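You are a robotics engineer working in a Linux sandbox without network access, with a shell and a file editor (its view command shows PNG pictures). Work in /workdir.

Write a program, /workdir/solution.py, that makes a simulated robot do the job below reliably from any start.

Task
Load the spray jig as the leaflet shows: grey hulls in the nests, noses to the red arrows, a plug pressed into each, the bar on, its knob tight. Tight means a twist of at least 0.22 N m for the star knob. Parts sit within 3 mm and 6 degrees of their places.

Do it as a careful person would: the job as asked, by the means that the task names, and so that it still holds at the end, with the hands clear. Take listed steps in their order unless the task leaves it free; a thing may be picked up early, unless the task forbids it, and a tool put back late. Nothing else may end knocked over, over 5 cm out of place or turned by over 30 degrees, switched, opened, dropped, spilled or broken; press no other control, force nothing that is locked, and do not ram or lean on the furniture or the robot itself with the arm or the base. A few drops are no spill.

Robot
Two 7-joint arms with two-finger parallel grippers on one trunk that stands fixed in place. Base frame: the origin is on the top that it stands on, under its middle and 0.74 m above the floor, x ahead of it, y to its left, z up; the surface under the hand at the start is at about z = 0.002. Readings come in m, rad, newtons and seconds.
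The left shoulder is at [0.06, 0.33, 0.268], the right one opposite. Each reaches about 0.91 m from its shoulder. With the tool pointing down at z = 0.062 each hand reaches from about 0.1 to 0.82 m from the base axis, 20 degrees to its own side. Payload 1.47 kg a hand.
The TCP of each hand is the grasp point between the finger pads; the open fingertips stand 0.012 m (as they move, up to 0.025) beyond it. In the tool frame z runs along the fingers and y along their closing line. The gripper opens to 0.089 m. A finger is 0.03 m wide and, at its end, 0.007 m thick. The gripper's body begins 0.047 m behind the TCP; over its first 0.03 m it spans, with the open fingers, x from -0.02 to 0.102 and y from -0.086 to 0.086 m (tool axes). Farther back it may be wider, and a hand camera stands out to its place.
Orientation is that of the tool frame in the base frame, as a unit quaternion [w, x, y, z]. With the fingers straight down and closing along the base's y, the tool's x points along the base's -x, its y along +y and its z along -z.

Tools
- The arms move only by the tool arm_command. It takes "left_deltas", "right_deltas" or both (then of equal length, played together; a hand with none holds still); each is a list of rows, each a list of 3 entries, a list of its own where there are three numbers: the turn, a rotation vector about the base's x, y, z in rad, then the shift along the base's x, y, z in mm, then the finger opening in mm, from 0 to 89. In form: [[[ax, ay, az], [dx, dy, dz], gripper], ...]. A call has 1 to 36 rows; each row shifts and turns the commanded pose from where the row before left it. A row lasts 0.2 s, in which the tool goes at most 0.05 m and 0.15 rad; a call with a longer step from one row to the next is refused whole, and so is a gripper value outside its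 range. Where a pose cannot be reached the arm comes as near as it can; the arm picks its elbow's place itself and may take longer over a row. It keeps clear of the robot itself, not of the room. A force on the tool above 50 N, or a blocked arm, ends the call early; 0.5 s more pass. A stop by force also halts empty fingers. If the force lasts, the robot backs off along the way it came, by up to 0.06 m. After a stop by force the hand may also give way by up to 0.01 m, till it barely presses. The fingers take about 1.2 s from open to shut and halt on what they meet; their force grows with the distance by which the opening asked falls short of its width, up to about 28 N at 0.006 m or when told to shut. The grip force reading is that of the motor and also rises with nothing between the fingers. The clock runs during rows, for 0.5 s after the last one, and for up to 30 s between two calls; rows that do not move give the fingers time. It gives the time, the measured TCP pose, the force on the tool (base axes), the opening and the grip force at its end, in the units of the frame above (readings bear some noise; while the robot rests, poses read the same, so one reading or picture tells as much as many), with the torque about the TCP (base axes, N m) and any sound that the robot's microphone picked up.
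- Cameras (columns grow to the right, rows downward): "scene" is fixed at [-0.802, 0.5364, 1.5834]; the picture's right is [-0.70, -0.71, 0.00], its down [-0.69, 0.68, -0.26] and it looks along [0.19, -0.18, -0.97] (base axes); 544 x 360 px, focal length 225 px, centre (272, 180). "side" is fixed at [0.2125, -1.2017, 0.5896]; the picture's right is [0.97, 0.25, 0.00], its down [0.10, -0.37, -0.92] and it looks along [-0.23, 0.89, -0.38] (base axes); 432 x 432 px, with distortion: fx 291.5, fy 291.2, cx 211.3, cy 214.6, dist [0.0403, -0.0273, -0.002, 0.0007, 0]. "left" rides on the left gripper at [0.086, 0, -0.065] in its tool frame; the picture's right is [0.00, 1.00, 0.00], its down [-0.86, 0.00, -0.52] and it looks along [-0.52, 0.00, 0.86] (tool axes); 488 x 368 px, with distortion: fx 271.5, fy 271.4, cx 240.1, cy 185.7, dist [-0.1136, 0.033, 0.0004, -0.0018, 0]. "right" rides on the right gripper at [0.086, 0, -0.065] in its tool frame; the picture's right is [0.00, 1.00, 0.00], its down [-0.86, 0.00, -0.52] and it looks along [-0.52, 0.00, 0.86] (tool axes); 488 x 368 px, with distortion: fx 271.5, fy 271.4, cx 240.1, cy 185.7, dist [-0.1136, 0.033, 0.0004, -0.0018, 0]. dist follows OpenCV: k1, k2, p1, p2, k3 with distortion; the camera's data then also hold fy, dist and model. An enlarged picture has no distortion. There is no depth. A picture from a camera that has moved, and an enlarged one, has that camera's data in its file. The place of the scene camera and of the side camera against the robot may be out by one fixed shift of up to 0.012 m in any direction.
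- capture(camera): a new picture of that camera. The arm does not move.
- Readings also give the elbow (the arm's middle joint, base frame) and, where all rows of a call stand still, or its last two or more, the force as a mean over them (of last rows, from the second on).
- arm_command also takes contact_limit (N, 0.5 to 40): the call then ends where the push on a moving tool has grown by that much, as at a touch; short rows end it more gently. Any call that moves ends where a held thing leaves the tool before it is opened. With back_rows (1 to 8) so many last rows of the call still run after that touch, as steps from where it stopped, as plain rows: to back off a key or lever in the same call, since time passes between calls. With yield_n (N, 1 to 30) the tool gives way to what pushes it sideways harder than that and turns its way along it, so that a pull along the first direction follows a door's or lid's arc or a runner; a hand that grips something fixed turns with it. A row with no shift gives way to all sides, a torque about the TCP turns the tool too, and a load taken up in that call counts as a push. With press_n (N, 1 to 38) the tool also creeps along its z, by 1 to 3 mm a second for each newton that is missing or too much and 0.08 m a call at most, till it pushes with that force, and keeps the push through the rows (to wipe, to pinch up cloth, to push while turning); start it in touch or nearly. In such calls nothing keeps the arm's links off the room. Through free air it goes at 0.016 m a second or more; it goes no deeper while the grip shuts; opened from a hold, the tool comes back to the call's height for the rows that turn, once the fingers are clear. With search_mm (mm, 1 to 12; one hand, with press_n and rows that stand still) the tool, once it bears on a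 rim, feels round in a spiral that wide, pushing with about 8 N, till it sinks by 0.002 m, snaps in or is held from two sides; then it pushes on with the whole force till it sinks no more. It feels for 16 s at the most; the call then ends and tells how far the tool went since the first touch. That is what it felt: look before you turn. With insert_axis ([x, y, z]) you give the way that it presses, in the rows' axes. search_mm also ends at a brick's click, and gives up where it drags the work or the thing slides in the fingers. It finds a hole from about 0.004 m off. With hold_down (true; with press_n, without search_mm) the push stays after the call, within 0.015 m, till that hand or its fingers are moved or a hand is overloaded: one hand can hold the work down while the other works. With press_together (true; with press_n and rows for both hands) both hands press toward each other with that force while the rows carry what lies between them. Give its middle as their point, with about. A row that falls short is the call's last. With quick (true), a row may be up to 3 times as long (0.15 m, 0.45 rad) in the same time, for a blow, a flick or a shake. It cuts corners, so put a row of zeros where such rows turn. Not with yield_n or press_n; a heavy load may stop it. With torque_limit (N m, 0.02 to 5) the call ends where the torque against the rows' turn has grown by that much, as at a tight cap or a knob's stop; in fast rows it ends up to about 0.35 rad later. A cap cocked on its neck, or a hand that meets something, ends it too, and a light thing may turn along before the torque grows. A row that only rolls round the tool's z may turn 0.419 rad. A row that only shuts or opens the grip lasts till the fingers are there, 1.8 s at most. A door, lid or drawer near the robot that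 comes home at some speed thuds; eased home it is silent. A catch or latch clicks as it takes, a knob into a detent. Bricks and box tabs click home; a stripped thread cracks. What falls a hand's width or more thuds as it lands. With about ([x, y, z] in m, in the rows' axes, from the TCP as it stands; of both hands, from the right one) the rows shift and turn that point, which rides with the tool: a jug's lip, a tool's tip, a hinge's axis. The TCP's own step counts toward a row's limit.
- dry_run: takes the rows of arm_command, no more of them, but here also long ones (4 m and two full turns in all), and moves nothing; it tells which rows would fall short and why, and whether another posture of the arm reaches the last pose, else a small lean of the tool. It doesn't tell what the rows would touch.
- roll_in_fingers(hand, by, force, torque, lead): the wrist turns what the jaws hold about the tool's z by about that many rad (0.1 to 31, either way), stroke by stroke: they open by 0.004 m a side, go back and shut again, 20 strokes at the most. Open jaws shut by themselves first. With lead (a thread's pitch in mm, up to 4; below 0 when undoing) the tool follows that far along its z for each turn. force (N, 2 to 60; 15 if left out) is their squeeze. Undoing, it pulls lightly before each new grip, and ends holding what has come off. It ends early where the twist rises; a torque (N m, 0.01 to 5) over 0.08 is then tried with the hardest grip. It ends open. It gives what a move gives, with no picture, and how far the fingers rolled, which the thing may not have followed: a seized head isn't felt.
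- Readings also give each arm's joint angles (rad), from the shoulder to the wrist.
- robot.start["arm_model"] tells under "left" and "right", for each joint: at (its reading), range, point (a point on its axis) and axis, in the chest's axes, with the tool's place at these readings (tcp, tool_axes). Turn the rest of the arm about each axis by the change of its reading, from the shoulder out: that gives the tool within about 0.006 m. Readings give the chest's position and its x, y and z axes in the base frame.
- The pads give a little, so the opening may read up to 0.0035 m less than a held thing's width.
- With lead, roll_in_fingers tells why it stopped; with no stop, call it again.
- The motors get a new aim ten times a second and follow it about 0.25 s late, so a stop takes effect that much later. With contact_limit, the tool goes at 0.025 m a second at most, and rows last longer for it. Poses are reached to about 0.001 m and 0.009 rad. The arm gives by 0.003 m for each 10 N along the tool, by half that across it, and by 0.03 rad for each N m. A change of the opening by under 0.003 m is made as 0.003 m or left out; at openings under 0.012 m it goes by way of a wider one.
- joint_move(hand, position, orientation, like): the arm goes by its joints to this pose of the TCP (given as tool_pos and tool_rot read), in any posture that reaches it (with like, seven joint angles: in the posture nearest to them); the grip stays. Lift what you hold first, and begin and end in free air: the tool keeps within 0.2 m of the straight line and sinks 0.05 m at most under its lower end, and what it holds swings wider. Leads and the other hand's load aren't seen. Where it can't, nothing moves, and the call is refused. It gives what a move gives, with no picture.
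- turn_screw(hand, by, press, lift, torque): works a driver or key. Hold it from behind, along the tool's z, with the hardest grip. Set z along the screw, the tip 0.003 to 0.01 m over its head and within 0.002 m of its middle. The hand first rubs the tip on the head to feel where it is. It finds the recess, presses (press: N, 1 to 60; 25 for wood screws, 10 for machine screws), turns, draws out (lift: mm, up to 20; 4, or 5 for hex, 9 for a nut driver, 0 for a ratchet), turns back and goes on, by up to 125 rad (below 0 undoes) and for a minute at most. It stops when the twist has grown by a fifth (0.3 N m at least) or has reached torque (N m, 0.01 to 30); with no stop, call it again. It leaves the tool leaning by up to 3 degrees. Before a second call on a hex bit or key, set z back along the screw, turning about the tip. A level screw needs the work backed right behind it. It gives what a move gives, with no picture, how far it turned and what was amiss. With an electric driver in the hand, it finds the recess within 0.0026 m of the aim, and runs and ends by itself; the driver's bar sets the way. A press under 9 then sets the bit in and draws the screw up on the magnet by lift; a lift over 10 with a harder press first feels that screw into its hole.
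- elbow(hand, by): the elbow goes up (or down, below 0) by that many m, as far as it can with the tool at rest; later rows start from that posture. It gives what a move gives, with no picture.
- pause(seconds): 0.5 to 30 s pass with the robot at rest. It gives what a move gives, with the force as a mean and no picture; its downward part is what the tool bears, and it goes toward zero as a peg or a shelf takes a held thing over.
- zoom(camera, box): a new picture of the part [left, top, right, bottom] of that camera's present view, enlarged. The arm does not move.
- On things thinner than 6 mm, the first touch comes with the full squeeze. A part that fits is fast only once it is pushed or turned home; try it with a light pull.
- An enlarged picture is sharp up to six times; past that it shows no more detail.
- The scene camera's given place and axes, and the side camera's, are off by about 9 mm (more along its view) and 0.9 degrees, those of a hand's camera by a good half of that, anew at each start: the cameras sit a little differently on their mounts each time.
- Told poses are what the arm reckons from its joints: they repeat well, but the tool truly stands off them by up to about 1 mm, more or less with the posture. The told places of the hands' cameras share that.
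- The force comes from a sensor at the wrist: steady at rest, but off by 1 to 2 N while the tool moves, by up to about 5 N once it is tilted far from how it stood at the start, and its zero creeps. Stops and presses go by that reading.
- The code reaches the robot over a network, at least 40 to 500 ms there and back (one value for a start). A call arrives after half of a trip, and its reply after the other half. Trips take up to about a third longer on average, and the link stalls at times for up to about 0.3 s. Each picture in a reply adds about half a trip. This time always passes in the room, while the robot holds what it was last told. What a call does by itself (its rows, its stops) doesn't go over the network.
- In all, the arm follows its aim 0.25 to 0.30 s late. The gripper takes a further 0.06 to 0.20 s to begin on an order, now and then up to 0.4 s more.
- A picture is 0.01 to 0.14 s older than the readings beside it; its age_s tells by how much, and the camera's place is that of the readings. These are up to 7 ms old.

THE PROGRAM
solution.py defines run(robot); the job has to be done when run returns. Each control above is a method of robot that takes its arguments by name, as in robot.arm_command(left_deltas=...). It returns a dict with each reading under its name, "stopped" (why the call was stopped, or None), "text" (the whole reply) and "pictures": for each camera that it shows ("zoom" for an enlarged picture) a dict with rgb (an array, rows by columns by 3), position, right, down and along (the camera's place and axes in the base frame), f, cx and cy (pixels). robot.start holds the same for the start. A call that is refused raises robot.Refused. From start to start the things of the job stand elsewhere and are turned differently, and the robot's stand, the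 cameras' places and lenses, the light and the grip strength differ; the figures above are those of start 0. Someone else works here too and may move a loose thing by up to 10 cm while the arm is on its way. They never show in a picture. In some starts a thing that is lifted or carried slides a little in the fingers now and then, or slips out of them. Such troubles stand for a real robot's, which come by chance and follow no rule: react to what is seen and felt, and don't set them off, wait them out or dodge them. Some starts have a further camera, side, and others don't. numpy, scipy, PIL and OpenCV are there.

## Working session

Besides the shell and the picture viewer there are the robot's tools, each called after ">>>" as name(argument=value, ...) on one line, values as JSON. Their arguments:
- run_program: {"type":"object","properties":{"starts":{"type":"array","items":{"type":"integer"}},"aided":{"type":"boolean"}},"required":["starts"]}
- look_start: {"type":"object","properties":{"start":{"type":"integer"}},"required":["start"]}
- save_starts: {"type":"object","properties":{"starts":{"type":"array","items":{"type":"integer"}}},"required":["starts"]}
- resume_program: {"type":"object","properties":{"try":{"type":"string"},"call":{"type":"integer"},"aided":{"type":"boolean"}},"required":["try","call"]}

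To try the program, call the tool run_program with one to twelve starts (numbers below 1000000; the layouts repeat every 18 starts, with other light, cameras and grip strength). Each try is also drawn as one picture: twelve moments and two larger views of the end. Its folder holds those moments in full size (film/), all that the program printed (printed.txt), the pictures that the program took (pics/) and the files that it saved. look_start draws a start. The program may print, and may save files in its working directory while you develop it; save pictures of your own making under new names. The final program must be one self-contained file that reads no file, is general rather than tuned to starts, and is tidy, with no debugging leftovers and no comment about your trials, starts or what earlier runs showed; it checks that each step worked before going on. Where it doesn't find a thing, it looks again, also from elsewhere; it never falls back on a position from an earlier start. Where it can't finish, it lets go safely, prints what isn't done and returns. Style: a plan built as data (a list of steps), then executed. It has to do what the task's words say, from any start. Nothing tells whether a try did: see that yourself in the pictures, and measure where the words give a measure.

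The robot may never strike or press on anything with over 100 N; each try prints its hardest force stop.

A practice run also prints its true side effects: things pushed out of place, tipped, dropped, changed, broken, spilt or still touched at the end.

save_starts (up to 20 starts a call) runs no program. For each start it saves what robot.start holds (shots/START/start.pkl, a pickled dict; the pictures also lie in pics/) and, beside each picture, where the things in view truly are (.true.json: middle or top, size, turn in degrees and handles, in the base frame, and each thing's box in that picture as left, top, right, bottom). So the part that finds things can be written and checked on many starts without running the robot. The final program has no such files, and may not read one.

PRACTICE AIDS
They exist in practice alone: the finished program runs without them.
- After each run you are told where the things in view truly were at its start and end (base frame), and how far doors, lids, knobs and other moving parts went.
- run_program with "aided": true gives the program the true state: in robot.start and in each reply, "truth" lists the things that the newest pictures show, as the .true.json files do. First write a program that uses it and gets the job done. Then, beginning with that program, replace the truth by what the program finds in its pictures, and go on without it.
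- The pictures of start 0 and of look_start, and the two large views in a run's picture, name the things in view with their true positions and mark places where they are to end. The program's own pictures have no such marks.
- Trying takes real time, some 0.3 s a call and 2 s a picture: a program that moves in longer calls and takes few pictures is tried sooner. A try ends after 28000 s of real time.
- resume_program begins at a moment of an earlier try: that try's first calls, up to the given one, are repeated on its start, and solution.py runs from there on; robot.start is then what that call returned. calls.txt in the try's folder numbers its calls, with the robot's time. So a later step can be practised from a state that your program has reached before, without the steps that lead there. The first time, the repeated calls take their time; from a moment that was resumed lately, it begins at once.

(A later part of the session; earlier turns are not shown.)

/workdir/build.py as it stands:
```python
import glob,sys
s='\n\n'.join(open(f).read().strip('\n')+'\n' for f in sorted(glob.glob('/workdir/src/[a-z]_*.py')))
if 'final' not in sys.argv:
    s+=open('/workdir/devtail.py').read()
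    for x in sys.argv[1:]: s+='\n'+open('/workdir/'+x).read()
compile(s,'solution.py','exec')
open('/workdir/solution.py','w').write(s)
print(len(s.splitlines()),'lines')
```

```bash
cd /workdir && ls -la && ls runs | tail -20 && wc -l src/*.py devtail.py build.py vt.py && cat src/a_geometry.py src/b_view.py
```

```text
total 9836
drwxr-xr-x  7 agent agent    4096 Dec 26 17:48 .
drwxr-xr-x 22 root  root     4096 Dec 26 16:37 ..
-rw-r--r--  1 agent agent 3429520 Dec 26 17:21 a.png
-rw-r--r--  1 agent agent 1088850 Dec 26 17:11 b.png
-rw-r--r--  1 agent agent     358 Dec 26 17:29 build.py
-rw-r--r--  1 agent agent     184 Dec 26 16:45 d0.npy
-rw-r--r--  1 agent agent    2619 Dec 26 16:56 dev.py
-rw-r--r--  1 agent agent    4590 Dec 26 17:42 devtail.py
-rw-r--r--  1 agent agent    2398 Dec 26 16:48 geo.py
-rw-r--r--  1 agent agent 3196101 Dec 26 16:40 m1.png
-rw-r--r--  1 agent agent 2190164 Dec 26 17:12 m2.png
-rw-r--r--  1 agent agent     587 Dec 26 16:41 mont.py
drwxr-xr-x  2 agent agent    4096 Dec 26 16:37 pics
-rw-r--r--  1 agent agent     617 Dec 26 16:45 pm.py
drwxr-xr-x 22 agent agent    4096 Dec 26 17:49 runs
drwxr-xr-x 20 agent agent    4096 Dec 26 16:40 shots
-rw-r--r--  1 agent agent   52674 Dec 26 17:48 solution.py
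drwxr-xr-x  2 agent agent    4096 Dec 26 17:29 src
drwxr-xr-x  3 agent agent    4096 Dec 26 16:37 start0
-rw-r--r--  1 agent agent    1697 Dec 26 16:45 t_ba.py
-rw-r--r--  1 agent agent    1249 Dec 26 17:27 t_d.py
-rw-r--r--  1 agent agent    1136 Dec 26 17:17 t_f.py
-rw-r--r--  1 agent agent    1302 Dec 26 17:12 t_j.py
-rw-r--r--  1 agent agent     567 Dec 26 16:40 t_list.py
-rw-r--r--  1 agent agent    1427 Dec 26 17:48 t_m.py
-rw-r--r--  1 agent agent     358 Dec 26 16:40 t_mont.py
-rw-r--r--  1 agent agent     278 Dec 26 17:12 t_or.py
-rw-r--r--  1 agent agent    2045 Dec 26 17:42 vt.py
-rw-r--r--  1 agent agent    1312 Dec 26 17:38 x1.py
-rw-r--r--  1 agent agent    1520 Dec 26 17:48 x2.py
002_start0
003_start0
004_start0
005_start0
006_start0
007_start0
008_start1
009_start0
010_start0
011_start0
012_start0
013_start0
013_start3
014_start0
014_start3
014_start8
015_start0
015_start3
015_start5
015_start8
   90 src/a_geometry.py
  114 src/b_view.py
  119 src/c_fit.py
   47 src/d_shapes.py
  102 src/e_find.py
  149 src/f_arm.py
   69 src/g_bench.py
  316 src/h_job.py
   83 devtail.py
    8 build.py
   31 vt.py
 1128 total
"""Load the spray jig: four hulls, a plug in each, the clamp bar, the star knob.

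Everything is found with the hand cameras. Each camera's mount is first calibrated on the
jig's red arrows; parts are then located by fitting models of their edges to the pictures.
Lengths are in m and angles in rad; a pose is a 4 x 4 matrix in the base frame.
"""
from collections import namedtuple
from dataclasses import dataclass
from itertools import permutations, product

import cv2
import numpy as np
from scipy.ndimage import gaussian_filter1d
from scipy.optimize import least_squares
from scipy.spatial.transform import Rotation

MM = 0.001
DEG = np.pi / 180
UP = np.array([0.0, 0.0, 1.0])


class Trouble(Exception):
    """A move or a check did not work out; the step may be tried again."""


# ---------------------------------------------------------------- geometry

def turn(x=0.0, y=0.0, z=0.0):
    """The rotation matrix of a rotation vector."""
    return Rotation.from_rotvec([x, y, z]).as_matrix()


def frame(position=(0, 0, 0), axes=np.eye(3)):
    pose = np.eye(4)
    pose[:3, :3], pose[:3, 3] = axes, position
    return pose


def carry(pose, points):
    """Points given in a pose's own frame, in the frame that the pose is given in."""
    return np.asarray(points, float) @ pose[:3, :3].T + pose[:3, 3]


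def unit(vectors):
    return vectors / np.maximum(np.linalg.norm(vectors, axis=-1, keepdims=True), 1e-12)


def wrap(angle):
    return (angle + np.pi) % (2 * np.pi) - np.pi


def heading(vector):
    return np.arctan2(vector[1], vector[0])


def toward(angle):
    return np.array([np.cos(angle), np.sin(angle), 0.0])


def tilt(pose):
    """How far a pose's z leans from straight up."""
    return np.arccos(np.clip(pose[2, 2], -1, 1))


def angle_between(a, b):
    return Rotation.from_matrix(a[:3, :3].T @ b[:3, :3]).magnitude()


def between(a, b, share):
    """The pose that share of the way from a to b."""
    spin = Rotation.from_matrix(b[:3, :3] @ a[:3, :3].T).as_rotvec()
    return frame(a[:3, 3] + share * (b - a)[:3, 3], turn(*share * spin) @ a[:3, :3])


def apart(a, b):
    """The level distance between two points."""
    return np.hypot(a[0] - b[0], a[1] - b[1])


def ring(radius, z, count=48, lobe=0.0):
    """Points round the z axis; `lobe` is the depth of six lobes."""
    angle = np.arange(count) * 2 * np.pi / count
    radius = radius + lobe * np.cos(6 * angle)
    return np.c_[radius * np.cos(angle), radius * np.sin(angle), np.full(count, z)]


def box(xs, ys, zs):
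    return np.array([(x, y, z) for x in xs for y in ys for z in zs], float)


# ---------------------------------------------------------------- pictures

PAD_HALF = 16 * MM                              # half the width of a finger
WHITE = 190                                     # the bright level that pictures are scaled to
CHANNELS = {"light": (0.3, 0.5, 0.2), "dark": (0, -1, 0),
            "red": (1, -0.5, -0.5), "blue": (-0.5, -0.5, 1)}


def fingertip(opening):
    """How far the fingertips stand beyond the TCP; they swing on 55 mm links."""
    return np.sqrt(0.055 ** 2 - (opening / 2 - 0.009) ** 2) - 0.030


def finger_blocks(opening):
    """The corners of the fingers and their links, as convex blocks in the tool frame."""
    tip, half = fingertip(opening), opening / 2
    for side in (-1, 1):
        pad = box((-PAD_HALF, PAD_HALF), (half, half + 0.007), (tip - 0.042, tip))
        back = box((-0.009, 0.009), (half + 0.007, half + 0.013), (tip - 0.042, tip - 0.008))
        joint = box((-PAD_HALF, PAD_HALF), (half, half + 0.016), (tip - 0.052, tip - 0.042))
        knuckle = box((-0.008, 0.008), (half / 2 + 0.04, half / 2 + 0.063), (-0.06, -0.048))
        for block in (np.r_[pad, back], np.r_[joint, knuckle]):
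            yield block * (1, side, 1)


class View:
    """A picture of a hand camera; `camera` is that camera's pose in the tool frame."""

    def __init__(self, picture, tool, opening, camera):
        self.rgb = np.asarray(picture["rgb"], np.float32)
        self.rgb *= np.clip(WHITE / np.percentile(self.rgb.max(axis=2), 95), 0.7, 2.5)
        self.focal = np.array([picture["f"], picture.get("fy", picture["f"])])
        self.middle = np.array([picture["cx"], picture["cy"]]) - 0.5
        self.lens = np.array(picture.get("dist", np.zeros(5)), float)
        self.tool, self.opening = tool, opening
        self.channels = {name: self.rgb @ np.float32(mix) for name, mix in CHANNELS.items()}
        self.remount(camera)

    def remount(self, camera):
        self.pose = self.tool @ camera
        self.eye = self.pose[:3, 3]
        self._free = None

    def project(self, points):
        local = (points - self.eye) @ self.pose[:3, :3]
        depth = np.maximum(local[..., 2], 1e-3)
        x, y = np.clip(local[..., 0] / depth, -3, 3), np.clip(local[..., 1] / depth, -3, 3)
        k1, k2, p1, p2, k3 = self.lens
        r2 = x * x + y * y
        radial = 1 + r2 * (k1 + r2 * (k2 + r2 * k3))
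        bent = np.stack([x * radial + 2 * p1 * x * y + p2 * (r2 + 2 * x * x),
                         y * radial + 2 * p2 * x * y + p1 * (r2 + 2 * y * y)], axis=-1)
        return bent * self.focal + self.middle

    def cast(self, pixels, z):
        """Where the pixels' rays meet the level z."""
        flat = (np.asarray(pixels, float).reshape(-1, 1, 2) - self.middle) / self.focal
        flat = cv2.undistortPointsIter(flat, np.eye(3), self.lens, None, None, (3, 20, 1e-9))
        rays = np.c_[flat[:, 0], np.ones(len(flat))] @ self.pose[:3, :3].T
        return self.eye + rays * (z - self.eye[2]) / np.minimum(rays[:, 2:], -1e-3)

    def sample(self, image, points):
        """An image of this view's size, read at a grid of points in space."""
        pixels = self.project(points).astype(np.float32)
        return cv2.remap(image, pixels[..., 0], pixels[..., 1], cv2.INTER_LINEAR)

    @property
    def free(self):
        """1 where the picture shows the room, 0 at its border and on the hand's fingers."""
        if self._free is None:
            self._free = np.zeros(self.rgb.shape[:2], np.float32)
            self._free[2:-2, 2:-2] = 1
            for block in finger_blocks(self.opening):
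                corners = self.project(carry(self.tool, block)).round().astype(np.int32)
                cv2.fillConvexPoly(self._free, cv2.convexHull(corners), 0)
        return self._free

    def shows(self, points):
        return self.sample(self.free, np.reshape(points, (1, -1, 3)))[0] > 0.99

    def plan(self, z, cell=1 * MM, span=0.36):
        """The picture as seen from above on the level z: (points, colours, where known)."""
        middle = self.cast([np.array(self.rgb.shape[1::-1]) / 2], z)[0]
        steps = np.arange(-span, span, cell)
        points = np.stack(np.meshgrid(middle[0] + steps, middle[1] + steps, [z]), axis=-1)[:, :, 0]
        return points, self.sample(self.rgb, points), self.sample(self.free, points) > 0.99


def is_red(rgb):
    return rgb[..., 0] > 1.35 * np.maximum(rgb[..., 1], rgb[..., 2]) + 6


def is_blue(rgb):
    return (rgb[..., 2] > 1.5 * rgb[..., 0] + 10) & (rgb[..., 2] > 1.2 * rgb[..., 1] + 4)


def is_green(rgb):
    return (rgb[..., 1] > 1.15 * rgb[..., 0] + 2) & (rgb[..., 1] > 1.04 * rgb[..., 2])


def disc(size):
    return cv2.getStructuringElement(cv2.MORPH_ELLIPSE, (size, size))


def patches(mask, least, most):
    """The connected patches of a mask with an area in that range, each as its indices."""
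    count, labels, stats, _ = cv2.connectedComponentsWithStats(mask.astype(np.uint8))
    for label in range(1, count):
        left, top, width, height, area = stats[label]
        if least <= area <= most:
            rows, columns = np.nonzero(labels[top:top + height, left:left + width] == label)
            yield rows + top, columns + left
```

```bash
cd /workdir && cat src/c_fit.py src/d_shapes.py
```

```text
# ---------------------------------------------------------------- fitting shapes to pictures

# Edge points, each with the direction along the edge and the one across it. A "line" is thin
# and dark, a "hole" is dark on its inner side, an "outline" is a solid's edge against the room.
Edges = namedtuple("Edges", "kind points along across")


def straights(kind, segments, z, spacing=2 * MM):
    """Level edges between points given in mm; an outline runs anticlockwise."""
    points, along = [], []
    for start, end in np.array(segments, float) * MM:
        count = max(2, round(np.linalg.norm(end - start) / spacing))
        points += [(*point, z) for point in np.linspace(start, end, count)]
        along += [(*unit(end - start), 0)] * count
    return Edges(kind, np.array(points), np.array(along), np.cross(along, UP))


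def holes(radius, z, xs=(0,)):
    outward = np.tile(ring(1, 0, round(radius * 6000)), (len(xs), 1))
    middles = np.repeat([(x, 0, z) for x in xs], len(outward) // len(xs), axis=0)
    return Edges("hole", middles + radius * outward, np.cross(UP, outward), outward)


def outlines(solids, view):
    """The edges that convex solids, given as point clouds, show against their background."""
    pixels = [view.project(solid).astype(np.float32) for solid in solids]
    corners = [cv2.convexHull(shown, returnPoints=False)[:, 0] for shown in pixels]
    for index, solid in enumerate(solids):
        loop = solid[np.r_[corners[index], corners[index][0]]]
        way = np.r_[0, np.cumsum(np.linalg.norm(np.diff(loop, axis=0), axis=1))]
        stations = np.arange(0.5 * MM, way[-1], max(1.2 * MM, way[-1] / 250))
        side = np.searchsorted(way, stations) - 1
        along = unit(loop[side + 1] - loop[side])
        points = loop[side] + along * (stations - way[side])[:, None]
        keep = np.ones(len(points), bool)
        for other in set(range(len(solids))) - {index}:
            polygon = pixels[other][corners[other]]
            keep &= [cv2.pointPolygonTest(polygon, tuple(pixel), True) < -1
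                     for pixel in view.project(points)]
        if keep.any():
            across = np.cross(along, points - view.eye)
            yield Edges("outline", points[keep], along[keep], across[keep])


def edges_in_view(shape, pose, view):
    """The edges of a shape at that pose which face the camera."""
    if not shape.marks:
        yield from outlines([carry(pose, solid) for solid in shape.solids], view)
    elif (view.eye - pose[:3, 3]) @ pose[:3, 2] > 0:
        for kind, points, along, across in shape.marks:
            points, axes = carry(pose, points), pose[:3, :3].T
            along, across = along @ axes, across @ axes
            near = np.sum(across * unit(view.eye - points), axis=1) > -0.25
            keep = near if kind == "hole" else slice(None)
            yield Edges(kind, points[keep], along[keep], across[keep])


def measure(shape, edges, view, reach):
    """Search across each edge point for the edge itself: (points, normals, offsets, found)."""
    rays = edges.points - view.eye
    normals = unit(np.cross(edges.along, rays))
    normals *= np.sign(np.sum(normals * edges.across, axis=1))[:, None]
    blur = max(np.median(np.linalg.norm(rays, axis=1)) / view.focal[0], 0.25 * MM)
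    step = blur / 2
    count = int(reach / step) + 1
    offsets = np.arange(-count - 6, count + 7) * step
    grid = edges.points[:, None] + offsets[:, None] * normals[:, None]
    image = view.channels[shape.colour if edges.kind == "outline" else "light"]
    profile = np.mean([view.sample(image, grid + shift * edges.along[:, None])
                       for shift in (-0.6 * MM, 0, 0.6 * MM)], axis=0)
    if edges.kind == "line":
        response, least = 4 * gaussian_filter1d(profile, 2, order=2), 0.4
    else:
        sign = 1 if edges.kind == "hole" else -1
        response, least = 2 * sign * gaussian_filter1d(profile, 2, order=1), 2.5
    free = view.sample(view.free, grid) > 0.99
    response = np.where(free[:, :-6] & free[:, 6:], response[:, 3:-3], 0)[:, 2:-2]
    offsets = offsets[5:-5]
    best = 1 + np.argmax((response * np.exp(-0.3 * (offsets / reach) ** 2))[:, 1:-1], axis=1)
    before, peak, after = (response[np.arange(len(best)), best + k] for k in (-1, 0, 1))
    fine = np.clip((before - after) / np.minimum(2 * (before - 2 * peak + after), -1e-6), -1, 1)
    shown = free[:, count + 3] & free[:, count + 9]
    found = (peak > least) & (peak >= 0.9 * np.maximum(before, after))
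    return edges.points[shown], normals[shown], (offsets[best] + fine * step)[shown], found[shown]


def measure_all(shape, pose, views, reach):
    parts = [measure(shape, edges, view, reach) for view in views
             for edges in edges_in_view(shape, pose, view) if len(edges.points)]
    empty = np.zeros((0, 3)), np.zeros((0, 3)), np.zeros(0), np.zeros(0, bool)
    return [np.concatenate(column) for column in zip(empty, *parts)]


def agreement(shape, pose, view):
    """The share of a shape's visible edges that the picture shows where the pose has them."""
    _, _, offsets, found = measure_all(shape, pose, [view], 2 * MM)
    slack = 0.35 * MM + 0.4 * np.linalg.norm(pose[:3, 3] - view.eye) / view.focal[0]
    return np.sum(found & (abs(offsets) < slack)) / max(len(found), 35)


def fit(shape, pose, views, slack, axes=np.eye(3), reach=4 * MM):
    """Refine a pose. `slack` is how far it may be off along and about each of `axes`."""
    slack, total = np.array(slack), np.zeros(6)
    for reach in (reach, reach, 3 * MM, 2 * MM, 1.5 * MM, 1.5 * MM):
        points, normals, offsets, found = measure_all(shape, pose, views, reach)
        points, normals, offsets = points[found], normals[found], offsets[found]
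        pivot = carry(pose, shape.middle)
        slope = np.c_[normals @ axes, np.cross(points - pivot, normals) @ axes] * slack
        change = np.zeros(6)
        for scale in (reach, reach / 2, reach / 4, reach / 4):
            weight = 1 / (1 + ((offsets - slope @ change) / scale) ** 2) ** 2 / (1 * MM) ** 2
            change = np.linalg.solve(slope.T * weight @ slope + np.eye(6),
                                     slope.T * weight @ offsets - total)
        total += change
        shift, spin = (change * slack).reshape(2, 3) @ axes.T
        pose = frame(pivot + shift, turn(*spin)) @ frame(-pivot) @ pose
    return pose


# ---------------------------------------------------------------- the parts and the jig

@dataclass(eq=False)
class Shape:
    """A part as the cameras see it. Its origin is on its underside, on its hole or axis."""
    name: str
    solids: list            # convex point clouds
    colour: str             # the channel in which it stands out, if any
    marks: list             # Edges on its top; without any, it is known by its outline
    period: float           # the turn about z after which it looks the same; 0 if it is round

    @property
    def points(self):
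        return np.vstack(self.solids)

    @property
    def middle(self):
        return np.array([0, 0, self.points[:, 2].max() / 2])


DECK = 21.5 * MM
GROOVES = ([((-50, y), (22, y)) for y in (-17.7, 17.7)] + [((-38.2, -15), (-38.2, 15))]
           + [((x, 19 * side), (x, 23 * side))
              for x in (-43.3, -31.2, -16.3, -3.3, 10.7) for side in (-1, 1)])
HULL = Shape("hull", [box((-0.055, 0.045), (-0.0247, 0.0247), (0, DECK))], None,
             [holes(10.7 * MM, DECK), straights("line", GROOVES, DECK)], 2 * np.pi)        # nose along x
PLUG = Shape("plug", [np.r_[ring(0.012, 0.018), ring(0.013, 0.017), ring(0.013, 0.0063)],
                      np.r_[ring(0.0104, 0.006), ring(0.0102, 0.004), ring(0.0085, 0)]],
             "red", [], 0)
BAR_RIM = [((-178, -10), (178, -10)), ((180, -8), (180, 8)),
           ((178, 10), (-178, 10)), ((-180, 8), (-180, -8))]
BAR = Shape("bar", [box((-0.18, 0.18), (-0.01, 0.01), (0, 0.012))], "blue",
            [holes(4.9 * MM, 0.012, (-0.1685, 0, 0.1685)),
             straights("outline", BAR_RIM, 0.012, 4 * MM)], np.pi)
KNOB = Shape("knob", [np.r_[ring(0.0162, 0.021, lobe=0.0011), ring(0.0174, 0.019, lobe=0.0012),
                            ring(0.0174, 0.008, lobe=0.0012)],
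                      np.r_[ring(0.0092, 0.008), ring(0.0092, 0)]], "dark", [], np.pi / 3)

# The jig's frame is on the table under the stud, with x pointing as the arrows do.
FLOOR = 3 * MM              # loose parts lie on the table, the mat or a tray: this high, +- 3 mm
PLATE = 10 * MM
NESTS = (-0.120, -0.046, 0.046, 0.120)
ARROWS = np.array([(0.053, y, PLATE) for y in NESTS])
POSTS = np.array([(0, -0.1685, 0.059), (0, 0, 0.064), (0, 0.1685, 0.059)])
LEAFLET = -0.165            # the nearest that its front edge comes
LOOKOUTS = [(-0.02, -0.35), (-0.02, 0.35), (0.16, 0), (-0.07, 0), (0.2, -0.2), (0.2, 0.2),
            (-0.1, -0.45), (-0.1, 0.45)]
```

```bash
cd /workdir && cat src/e_find.py src/f_arm.py
```

```text
# ---------------------------------------------------------------- finding things in a picture

def spot_arrows(view):
    """The middles of the small red triangles on the level of the jig's plate."""
    points, rgb, known = view.plan(PLATE)
    redness = rgb @ np.float32(CHANNELS["red"])
    for rows, columns in patches(is_red(rgb) & known, 90, 330):
        top, left = max(rows.min() - 4, 0), max(columns.min() - 4, 0)
        window = np.s_[top:rows.max() + 5, left:columns.max() + 5]
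        if known[window].all():
            low, high = np.percentile(redness[window], (20, 95))
            weight = np.clip((redness[window] - low) / (high - low) - 0.25, 0, 0.5)
            yield np.tensordot(weight, points[window], 2) / weight.sum()


def spot_jig(view):
    """The jig's pose and its four arrows as the view has them, or None."""
    arrows = np.array(list(spot_arrows(view)))
    for a, b in permutations(arrows, 2):
        pose = frame(axes=turn(z=heading(b - a) - np.pi / 2))
        pose[:3, 3] = (a + b) / 2 - carry(pose, ARROWS).mean(axis=0)
        gaps = np.linalg.norm(carry(pose, ARROWS)[:, None] - arrows, axis=2)
        if gaps.min(axis=1).max() < 8 * MM:
            beyond = view.sample(view.rgb, carry(pose, ARROWS + (0.03, 0, 0))[None])
            behind = view.sample(view.rgb, carry(pose, ARROWS - (0.03, 0, 0))[None])
            if is_green(beyond).sum() > is_green(behind).sum():
                return pose, arrows[gaps.argmin(axis=1)]
    return None


def groove_depth(view, poses):
    """How clearly the picture shows the grooves of a hull's deck at each of these poses."""
    grooves = HULL.marks[1]
    grids = [np.array([carry(pose, grooves.points + shift * grooves.across) for pose in poses])
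             for shift in (-2 * MM, 0, 2 * MM)]
    side, groove, other = (view.sample(view.channels["light"], grid) for grid in grids)
    shown = view.sample(view.free, grids[1]) > 0.99
    return np.mean(np.clip(np.minimum(side, other) - groove, -5, 10) * shown, axis=1)


def spot_hulls(view):
    """A hull is a dark hole amid grey; the grooves on its deck tell how it is turned."""
    points, rgb, known = view.plan(FLOOR + DECK)
    light = rgb @ np.float32(CHANNELS["light"])
    dark = light < 0.5 * cv2.morphologyEx(light, cv2.MORPH_CLOSE, np.ones((25, 25)))
    dark = cv2.morphologyEx(np.uint8(dark & known), cv2.MORPH_OPEN, disc(11))
    for patch in patches(dark, 200, 520):
        hole = points[patch].mean(axis=0) - (0, 0, DECK)
        rim = view.sample(view.rgb, hole + ring(0.015, DECK)[None])
        if np.mean(is_blue(rim) | is_green(rim)) < 0.15:
            poses = [frame(hole, turn(z=yaw * DEG)) for yaw in np.arange(0, 360, 1.5)]
            best = poses[np.argmax(groove_depth(view, poses))]
            yield [best, best @ frame(axes=turn(z=np.pi))]


def spot_plugs(view):
    points, rgb, known = view.plan(FLOOR + 0.012)
    for patch in patches(is_red(rgb) & known, 330, 1500):
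        yield [frame(points[patch].mean(axis=0) - (0, 0, 0.012))]


def spot_bars(view):
    """The bar is a long blue strip; of its ends, only one need be in view."""
    points, rgb, known = view.plan(FLOOR + 0.008, span=0.45)
    blue = np.uint8(is_blue(rgb) & known)
    wide = cv2.morphologyEx(blue, cv2.MORPH_OPEN, np.ones((41, 41)))
    wide = cv2.dilate(wide, np.ones((31, 31))) | cv2.dilate(np.uint8(~known), np.ones((9, 9)))
    for patch in patches(blue > wide, 2500, 16000):
        strip = points[patch] - (0, 0, 0.008)
        middle = strip.mean(axis=0)
        along = np.linalg.svd(strip - middle, full_matrices=False)[2][0]
        low, high = np.percentile((strip - middle) @ along, (0.3, 99.7))
        if high - low > 0.15 and len(strip) * MM ** 2 > 0.014 * (high - low):
            yield [frame(middle + shift * along, turn(z=heading(along)))
                   for shift in (low + 0.18, high - 0.18)]


def spot_knobs(view):
    points, rgb, known = view.plan(FLOOR + 0.014)
    dark = (rgb.max(axis=2) < 0.5 * WHITE) & ~is_green(rgb) & ~is_blue(rgb) & ~is_red(rgb)
    dark = cv2.morphologyEx(np.uint8(dark & known), cv2.MORPH_CLOSE, disc(5))
    for patch in patches(cv2.morphologyEx(dark, cv2.MORPH_OPEN, disc(25)), 600, 2600):
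        middle = points[patch].mean(axis=0) - (0, 0, 0.014)
        yield [frame(middle, turn(z=yaw * DEG)) for yaw in (0, 20, 40)]


SPOTTERS = {HULL: spot_hulls, PLUG: spot_plugs, BAR: spot_bars, KNOB: spot_knobs}


def lying(shape):
    """The slack for fitting a part that stands on the bench."""
    return 5 * MM, 5 * MM, 2 * MM, 0, 0, 0.1 * bool(shape.period)


def sight(shape, view):
    """The poses of all parts of that shape which a view shows standing upright."""
    for guesses in SPOTTERS[shape](view):
        poses = [fit(shape, guess, [view], lying(shape)) for guess in guesses]
        scores = [agreement(shape, pose, view) for pose in poses]
        best = np.argmax(groove_depth(view, poses) if shape is HULL else scores)
        if scores[best] > 0.5:
            yield poses[best]
# ---------------------------------------------------------------- the arms

DOWN = np.diag([-1.0, 1.0, -1.0])
WIDE = 0.089                # the widest opening
TRAVEL = 0.080              # nothing on the bench but the leaflet stands this high


def stance(position, yaw, lean=0.0):
    """A pose of the tool. Its camera faces along `yaw`; `lean` tips it toward straight down."""
    return frame(position, turn(z=yaw) @ turn(y=lean) @ DOWN)


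def attitude(tool):
    """The tool's yaw, lean and roll."""
    return Rotation.from_matrix(tool[:3, :3] @ DOWN).as_euler("ZYX")


def raised(pose, by):
    return frame(UP * by) @ pose


def hand_points(opening):
    """Points all over the fingers, the gripper and its camera, in the tool frame."""
    tip, half, span = fingertip(opening), opening / 2, np.linspace
    finger = np.r_[box(span(-PAD_HALF, PAD_HALF, 5), (half, half + 0.007), span(tip - 0.04, tip, 6)),
                   box((-0.009, 0, 0.009), [half + 0.013], span(tip - 0.05, tip - 0.008, 6)),
                   box((-0.012, 0.012), span(half + 0.016, half / 2 + 0.063, 5), [-0.048])]
    body = box(span(-0.02, 0.102, 8), span(-0.04, 0.04, 5), (-0.047, -0.08))
    wrist = box((-0.045, 0.045), (-0.045, 0.045), (-0.12, -0.17, -0.22))
    return np.r_[finger, finger * (1, -1, 1), body, wrist]


class Arm:
    def __init__(self, robot, name):
        self.robot, self.name = robot, name
        self.side = 1 if name == "left" else -1
        self.shoulder = np.array(robot.start["arm_model"][name]["point"][0])
        self.jig = None             # the jig's pose as this arm reckons it
        self.held = None            # the shape in the fingers
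        self.grip = None            # its pose in the tool frame
        self.read(robot.start)
        self.asked = self.opening
        self.aim = self.tool        # the commanded pose, from which the next rows start
        told = robot.start["pictures"][name]
        axes = Rotation.from_matrix(np.column_stack([told["right"], told["down"], told["along"]]))
        self.camera = np.linalg.inv(self.tool) @ frame(told["position"], axes.as_matrix())

    def read(self, reply):
        w, x, y, z = reply[f"{self.name}_tool_rot"]
        self.tool = frame(reply[f"{self.name}_tool_pos"], Rotation.from_quat([x, y, z, w]).as_matrix())
        self.opening = reply[f"{self.name}_gripper_width"]
        self.wrist = reply[f"{self.name}_joint angles"][6]
        return reply

    def look(self):
        picture = self.robot.capture(camera=self.name)["pictures"][self.name]
        return View(picture, self.tool, self.opening, self.camera)

    def easy_yaw(self, position):
        """The yaw that has the wrist in the middle of its range: the camera on the outside."""
        return heading(position - self.shoulder) + self.side * np.pi

    def twist(self, tool):
        """How far from the middle of its range the wrist is at that pose."""
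        return wrap(attitude(tool)[0] - self.easy_yaw(tool[:3, 3]))

    def rows(self, route, step, spin):
        """The rows that lead through the poses of a route, the wrist staying in its range."""
        here, rows = self.aim, []
        angles = attitude(here)
        wound = self.easy_yaw(here[:3, 3]) + self.side * self.wrist
        start = np.r_[here[:3, 3], wound + wrap(angles[0] - wound), angles[1:]]
        for goal in route:
            end = np.r_[goal[:3, 3], self.easy_yaw(goal[:3, 3]) + self.twist(goal), attitude(goal)[1:]]
            way = end - start
            count = int(max(np.linalg.norm(way[:3]) / step, np.abs(way[3:]).sum() / spin)) + 1
            for state in np.linspace(start, end, count + 1)[1:]:
                axes = Rotation.from_euler("ZYX", state[3:]).as_matrix() @ DOWN
                rotation = Rotation.from_matrix(axes @ here[:3, :3].T).as_rotvec().round(3)
                shift = ((state[:3] - here[:3, 3]) / MM).round(1)
                here = frame(here[:3, 3] + shift * MM, turn(*rotation) @ here[:3, :3])
                rows.append([rotation.tolist(), shift.tolist(), self.asked / MM])
            start = end
        return rows

    def command(self, rows, **options):
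        for first in range(0, len(rows), 36):
            deltas = {f"{self.name}_deltas": rows[first:first + 36]}
            reply = self.read(self.robot.arm_command(**deltas, **options))
            if reply["stopped"]:
                break
        if any(any(row[0]) or any(row[1]) for row in rows):
            self.aim = self.tool
        return reply

    def rest(self, count):
        return [[[0, 0, 0], [0, 0, 0], self.asked / MM]] * count

    def reaches(self, route):
        try:
            reply = self.robot.dry_run(**{f"{self.name}_deltas": self.rows(route, 0.15, 0.8)})
        except self.robot.Refused:
            return False
        return "every row is in reach" in reply["text"]

    def follow(self, route):
        """Move through free air."""
        reply = self.command(self.rows(route, 0.025 if self.held else 0.045, 0.14) + self.rest(2))
        if reply["stopped"]:
            raise Trouble(f"the {self.name} arm was stopped: {reply['stopped']}")
        if np.linalg.norm((self.tool - route[-1])[:3, 3]) > 8 * MM:
            raise Trouble(f"the {self.name} arm fell short")
        self.aim = between(route[-1], self.tool, 0.4)       # each reading scatters a little

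    def feel(self, goal, force, step=4 * MM):
        """Move slowly till the goal is reached or the push has grown by that force."""
        return self.command(self.rows([goal], step, 0.05) + self.rest(1), contact_limit=force)

    def set_fingers(self, opening):
        self.asked = opening
        self.command(self.rest(1))

    def aloft(self, tool, height=TRAVEL):
        """That pose, raised if need be so that the hand and its load are above that height."""
        points = hand_points(self.opening)
        if self.held:
            points = np.r_[points, carry(self.grip, self.held.points)]
        return raised(tool, max(0, height - carry(tool, points)[:, 2].min()))

    def route(self, goal):
        """Up, across and down to a pose."""
        return [self.aloft(self.tool), self.aloft(goal), goal]

    def go(self, goals):
        """Go to the first of these poses that is in reach."""
        for goal in goals:
            if self.reaches(self.route(goal)):
                return self.follow(self.route(goal))
        raise Trouble(f"the {self.name} arm can't get there")

    def park(self):
        spot = self.shoulder + (0.25, 0.17 * self.side, 0.3)
        if apart(self.tool[:3, 3], spot) > 0.02:
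            self.go([stance(spot, self.easy_yaw(spot))])

    def outlook(self, spot, distance, swing=0.0, lean=23 * DEG):
        """A pose from which the camera sees a spot at that distance, clear of the fingers."""
        tool = stance(spot, self.easy_yaw(spot) + swing, lean)
        return tool @ frame(-self.camera[:3, 3] - distance * turn(y=-23 * DEG) @ UP)
```

```bash
cd /workdir && cat src/g_bench.py && cat devtail.py build.py vt.py
```

```text
# ---------------------------------------------------------------- room to move

Block = namedtuple("Block", "pose low high")


def block_of(shape, pose):
    return Block(pose, shape.points.min(axis=0), shape.points.max(axis=0))


def fixtures(jig):
    """The jig's posts, and the slope on which the leaflet stands somewhere behind it."""
    posts = [Block(jig, (-0.007, y - 0.007, 0), (0.007, y + 0.007, z)) for _, y, z in POSTS]
    slope = jig @ frame((LEAFLET, 0, 0), turn(y=-30 * DEG))
    return posts + [Block(slope, (-0.3, -0.29, 0), (0, 0.29, 0.31))]


def clearance(points, blocks):
    """The least distance from points to blocks; it is below zero where they overlap."""
    least = np.inf
    for pose, low, high in blocks:
        local = carry(np.linalg.inv(pose), points)
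        out = np.maximum(low - local, local - high)
        distance = np.linalg.norm(np.maximum(out, 0), axis=1) + np.minimum(out.max(axis=1), 0)
        least = min(least, distance.min())
    return least


def crowding(tool, opening, blocks):
    """By how many mm the hand at that pose lacks a comfortable distance from things."""
    points = carry(tool, hand_points(opening))
    body = points[hand_points(opening)[:, 2] < -0.045]
    return max(0, 4 * MM - min(clearance(points, blocks), body[:, 2].min() - 0.014)) / MM


# ---------------------------------------------------------------- how the parts are held

# at: where along its x the part is taken; width: its size between the fingers; play: how much
# wider they open; gap: from its underside up to the fingertips; yaws: of the tool against it.
Hold = namedtuple("Hold", "at width play gap yaws")
HOLDS = {HULL: Hold(-0.025, 0.0495, 0.015, 0.007, (0, 180)),
         PLUG: Hold(0, 0.026, 0.018, 0.007, range(0, 360, 30)),
         BAR: Hold(0, 0.020, 0.014, 0.003, (0, 180)),
         KNOB: Hold(0, 0.034, 0.020, 0.008, range(30, 360, 60))}
LEANS = (0, -15, 15, -25, 25, -35, 35, 45)


def grasps(shape, part):
    """The poses of the tool in which its fingers can shut on a part."""
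    hold = HOLDS[shape]
    for yaw, lean in product(np.array(hold.yaws) * DEG, np.array(LEANS) * DEG):
        # A leaning pad stands on one corner, which then has to be near the part's middle.
        inset = min(PAD_HALF * np.cos(lean), 3.5 * MM / max(abs(np.tan(lean)), 1e-3))
        edge = -1 if lean < 0 else 1
        corner = np.array([hold.at, 0, hold.gap]) + edge * inset * toward(yaw)
        yield part @ stance(corner, yaw, lean) @ frame((edge * PAD_HALF, 0, -fingertip(hold.width)))


def alike(shape, pose):
    """The poses in which a part looks and works as it does in that one."""
    period = shape.period or 30 * DEG
    return [pose @ frame(axes=turn(z=k * period)) for k in range(round(2 * np.pi / period))]


def strain(arm, tool):
    """How awkward a pose is: the wrist near its stops, the tool leaning, the elbow folded."""
    wrist = carry(tool, (0, 0, -0.25))
    stretch = apart(wrist, arm.shoulder)
    return ((arm.twist(tool) / 2.4) ** 4 + 2 * np.arccos(min(1, -tool[2, 2]))
            + 40 * max(0, 0.21 - stretch) + 10 * max(0, stretch - 0.55))


# ======== development wrapper
import pickle as _pk, time as _tm, traceback as _tb, sys as _sys
np.set_printoptions(precision=4, suppress=True, linewidth=200)
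_run = run
_LOG = []
_ST = {"n": 0, "truth": None, "t": 0}
def _show(pose):
    return f"[{pose[0,3]*1000:.1f} {pose[1,3]*1000:.1f} {pose[2,3]*1000:.1f}] yaw {np.degrees(heading(pose[:3,0])):.1f} up({np.degrees(pose[0,2]):.1f},{np.degrees(pose[1,2]):.1f},{pose[2,2]:.2f})"
def _where():
    f = _sys._getframe(2); out = []
    while f:
        if f.f_code.co_name not in ("_w", "run", "<module>", "command", "call", "<lambda>", "<listcomp>", "<genexpr>") and f.f_code.co_filename == _where.__code__.co_filename: out.append(f.f_code.co_name)
        f = f.f_back
    return "<".join(out[:4])
class _Proxy:
    def __init__(s, r): s._r = r; s.start = r.start; s.Refused = r.Refused
    def __getattr__(s, k):
        f = getattr(s._r, k)
        def call(**a):
            _ST["n"] += 1
            try: r = f(**a)
            except Exception as e:
                print(f"   #{_ST['n']} {k} REFUSED {e}"); raise
            if k == "dry_run":
                if "every row is in reach" not in r["text"]: print(f"   #{_ST['n']} dry {list(a)[0][:1]} {_where()}: {r['text'][:230]!r}")
                return r
            h = a.get("hand") or a.get("camera") or ("left" if "left_deltas" in a else "right")
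            _ST["t"] = r.get("time_s", _ST["t"])
            if k in ("capture", "zoom"):
                p = dict(list(r["pictures"].values())[0]); p["rgb"] = cv2.imencode(".png", np.asarray(p["rgb"], np.uint8))[1]
                arm = [x for x in _ST["job"].arms if x.name == h][0]
                p.update(cam=h, n=_ST["n"], tag=_where(), truth=r.get("truth"), tool=arm.tool, opening=arm.opening, camera=arm.camera, jig=arm.jig, held=arm.held and arm.held.name, grip=arm.grip)
                _LOG.append(p); _ST["truth"] = r.get("truth")
                print(f"   #{_ST['n']} pic{len(_LOG)-1} {h[0]} {_where()}")
            else:
                q = r[h + "_tool_rot"]; at = np.degrees(attitude(frame(axes=Rotation.from_quat([*q[1:], q[0]]).as_matrix()))).round(1)
                ex = {x: y for x, y in r.items() if x in ("heard", "fingers rolled", "strokes", "stops so far")}
                st = r["stopped"] and ("TOUCH" if "as much as was asked" in r["stopped"] else r["stopped"])
                print(f"   #{_ST['n']} {r['time_s']:.0f}s {h[0]} {_where()} {(np.array(r[h+'_tool_pos'])*1000).round(1)} {at} q7 {r[h+'_joint angles'][6]:.2f} F{r[h+'_contact_force']} w{r[h+'_gripper_width']*1000:.1f} {st or ''} {ex or ''}")
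            return r
        return call
def _truth(shape, pose):
    T = _ST["truth"]
    if not T: return ""
    if isinstance(T, dict): T = T.get("things", [])
    c = [x for x in T if x["name"].endswith(shape.name)]
    if not c: return ""
    m = carry(pose, shape.middle + (-0.003 * (shape is HULL), 0, 0))
    k = min(c, key=lambda x: np.linalg.norm(np.array(x["centre"]) - m))
    return f" | true {k['centre']} yaw {k['yaw']} tilt {k.get('tilt')} err {((m - k['centre'])*1000).round(1)}"
_fit = fit
def fit(shape, pose, views, *a, **k):
    out = _fit(shape, pose, views, *a, **k)
    w = _sys._getframe(1).f_code.co_name
    if w not in ("sight", "<listcomp>", "_quiet"):
        print(f"      fit {w} {shape.name} x{len(views)} {_show(out)} moved {((out-pose)[:3,3]*1000).round(1)} agree {[round(float(agreement(shape,out,v)),2) for v in views]}{_truth(shape,out)}")
    return out
_sight = sight
def sight(shape, view, *a, **k):
    out = list(_sight(shape, view, *a, **k))
    for p in out: print(f"      sight {shape.name} {_show(p)} agree {agreement(shape,p,view):.2f}{_truth(shape,p)}")
    return out
_cal = calibrate
def calibrate(s, c, j):
    m, jig = _cal(s, c, j); e = []
    for view, pixel, arrow in s:
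        view.remount(m); pl = carry(jig, arrow); e.append(np.linalg.norm(view.cast(pixel, pl[2])[0] - pl) * 1000)
    print("      CAL", (m[:3,3] * 1000).round(1), (Rotation.from_matrix(c[:3,:3].T@m[:3,:3]).as_rotvec()*1000).round(1), _show(jig), "res", np.round(e, 1))
    return m, jig
_init = Job.__init__
def _w(s, r): _init(s, r); _ST["job"] = s
Job.__init__ = _w
def run(robot):
    t = _tm.time(); c = _tm.process_time()
    try:
        if "_before" in globals(): _before(robot)
        _run(_Proxy(robot))
    except Exception: print("CRASH", _tb.format_exc())
    finally:
        _pk.dump(_LOG, open("log.pkl", "wb"))
        print(f"END real {_tm.time()-t:.0f}s cpu {_tm.process_time()-c:.0f}s robot {_ST['t']:.0f}s calls {_ST['n']} pics {len(_LOG)}")
import glob,sys
s='\n\n'.join(open(f).read().strip('\n')+'\n' for f in sorted(glob.glob('/workdir/src/[a-z]_*.py')))
if 'final' not in sys.argv:
    s+=open('/workdir/devtail.py').read()
    for x in sys.argv[1:]: s+='\n'+open('/workdir/'+x).read()
compile(s,'solution.py','exec')
open('/workdir/solution.py','w').write(s)
print(len(s.splitlines()),'lines')
import pickle,glob
for f in sorted(glob.glob('/workdir/src/[a-h]_*.py')): exec(compile(open(f).read(),f,'exec'))
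np.set_printoptions(precision=4,suppress=True,linewidth=170)
def mkview(p,d=np.zeros(6)):
    if 'camera' in p:
        q=dict(p); q['rgb']=cv2.imdecode(p['rgb'],1); return View(q,p['tool'],p['opening'],p['camera'])
    r=p['read'];h=p['cam'];q=r[h+'_tool_rot']
    tool=frame(r[h+'_tool_pos'],Rotation.from_quat([*q[1:],q[0]]).as_matrix())
    told=frame(p['position'],Rotation.from_matrix(np.column_stack([p['right'],p['down'],p['along']])).as_matrix())
    return View(p,tool,r[h+'_gripper_width'],np.linalg.inv(tool)@told@frame(d[3:],turn(*d[:3])))
def LOG(run): return pickle.load(open(glob.glob(f'/workdir/runs/{run}*/log.pkl')[0],'rb'))
def draw(view,items=(),sc=2,crop=None,text=''):
    im=cv2.resize(view.rgb,None,fx=sc,fy=sc,interpolation=cv2.INTER_CUBIC).clip(0,255).astype(np.uint8)
    cs,_=cv2.findContours(cv2.resize(view.free,None,fx=sc,fy=sc).astype(np.uint8),cv2.RETR_LIST,cv2.CHAIN_APPROX_SIMPLE); cv2.drawContours(im,cs,-1,(0,160,160),1)
    for shape,pose in items:
        P,N,o,f=measure_all(shape,pose,[view],2*MM)
        for uv,oo,ff in zip(view.project(P),o,f):
            c=(0,255,0) if ff and abs(oo)<0.6*MM else (255,0,255)
            cv2.circle(im,tuple(((uv+.5)*sc-.5).round().astype(int)),1,c,-1)
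    if crop is not None:
        c=(view.project(np.array(crop[0]))*sc).astype(int); w=crop[1]
        im=cv2.getRectSubPix(im,(w,w),(float(c[0]),float(c[1])))
    cv2.putText(im,text,(3,14),0,0.45,(255,255,0),1)
    return im
def sheet(ims,cols,out='a.png'):
    h=max(i.shape[0] for i in ims);w=max(i.shape[1] for i in ims)
    ims=[np.pad(i,((0,h-i.shape[0]),(0,w-i.shape[1]),(0,0))) for i in ims]
    while len(ims)%cols: ims.append(ims[0]*0)
    cv2.imwrite('/workdir/'+out,np.vstack([np.hstack(ims[i:i+cols]) for i in range(0,len(ims),cols)])[:,:,::-1])
def show(pose): 
    return f"{(pose[:3,3]*1000).round(1)} yaw {np.degrees(heading(pose[:3,0])):.1f} up {np.degrees(pose[:2,2]).round(1)}"
```

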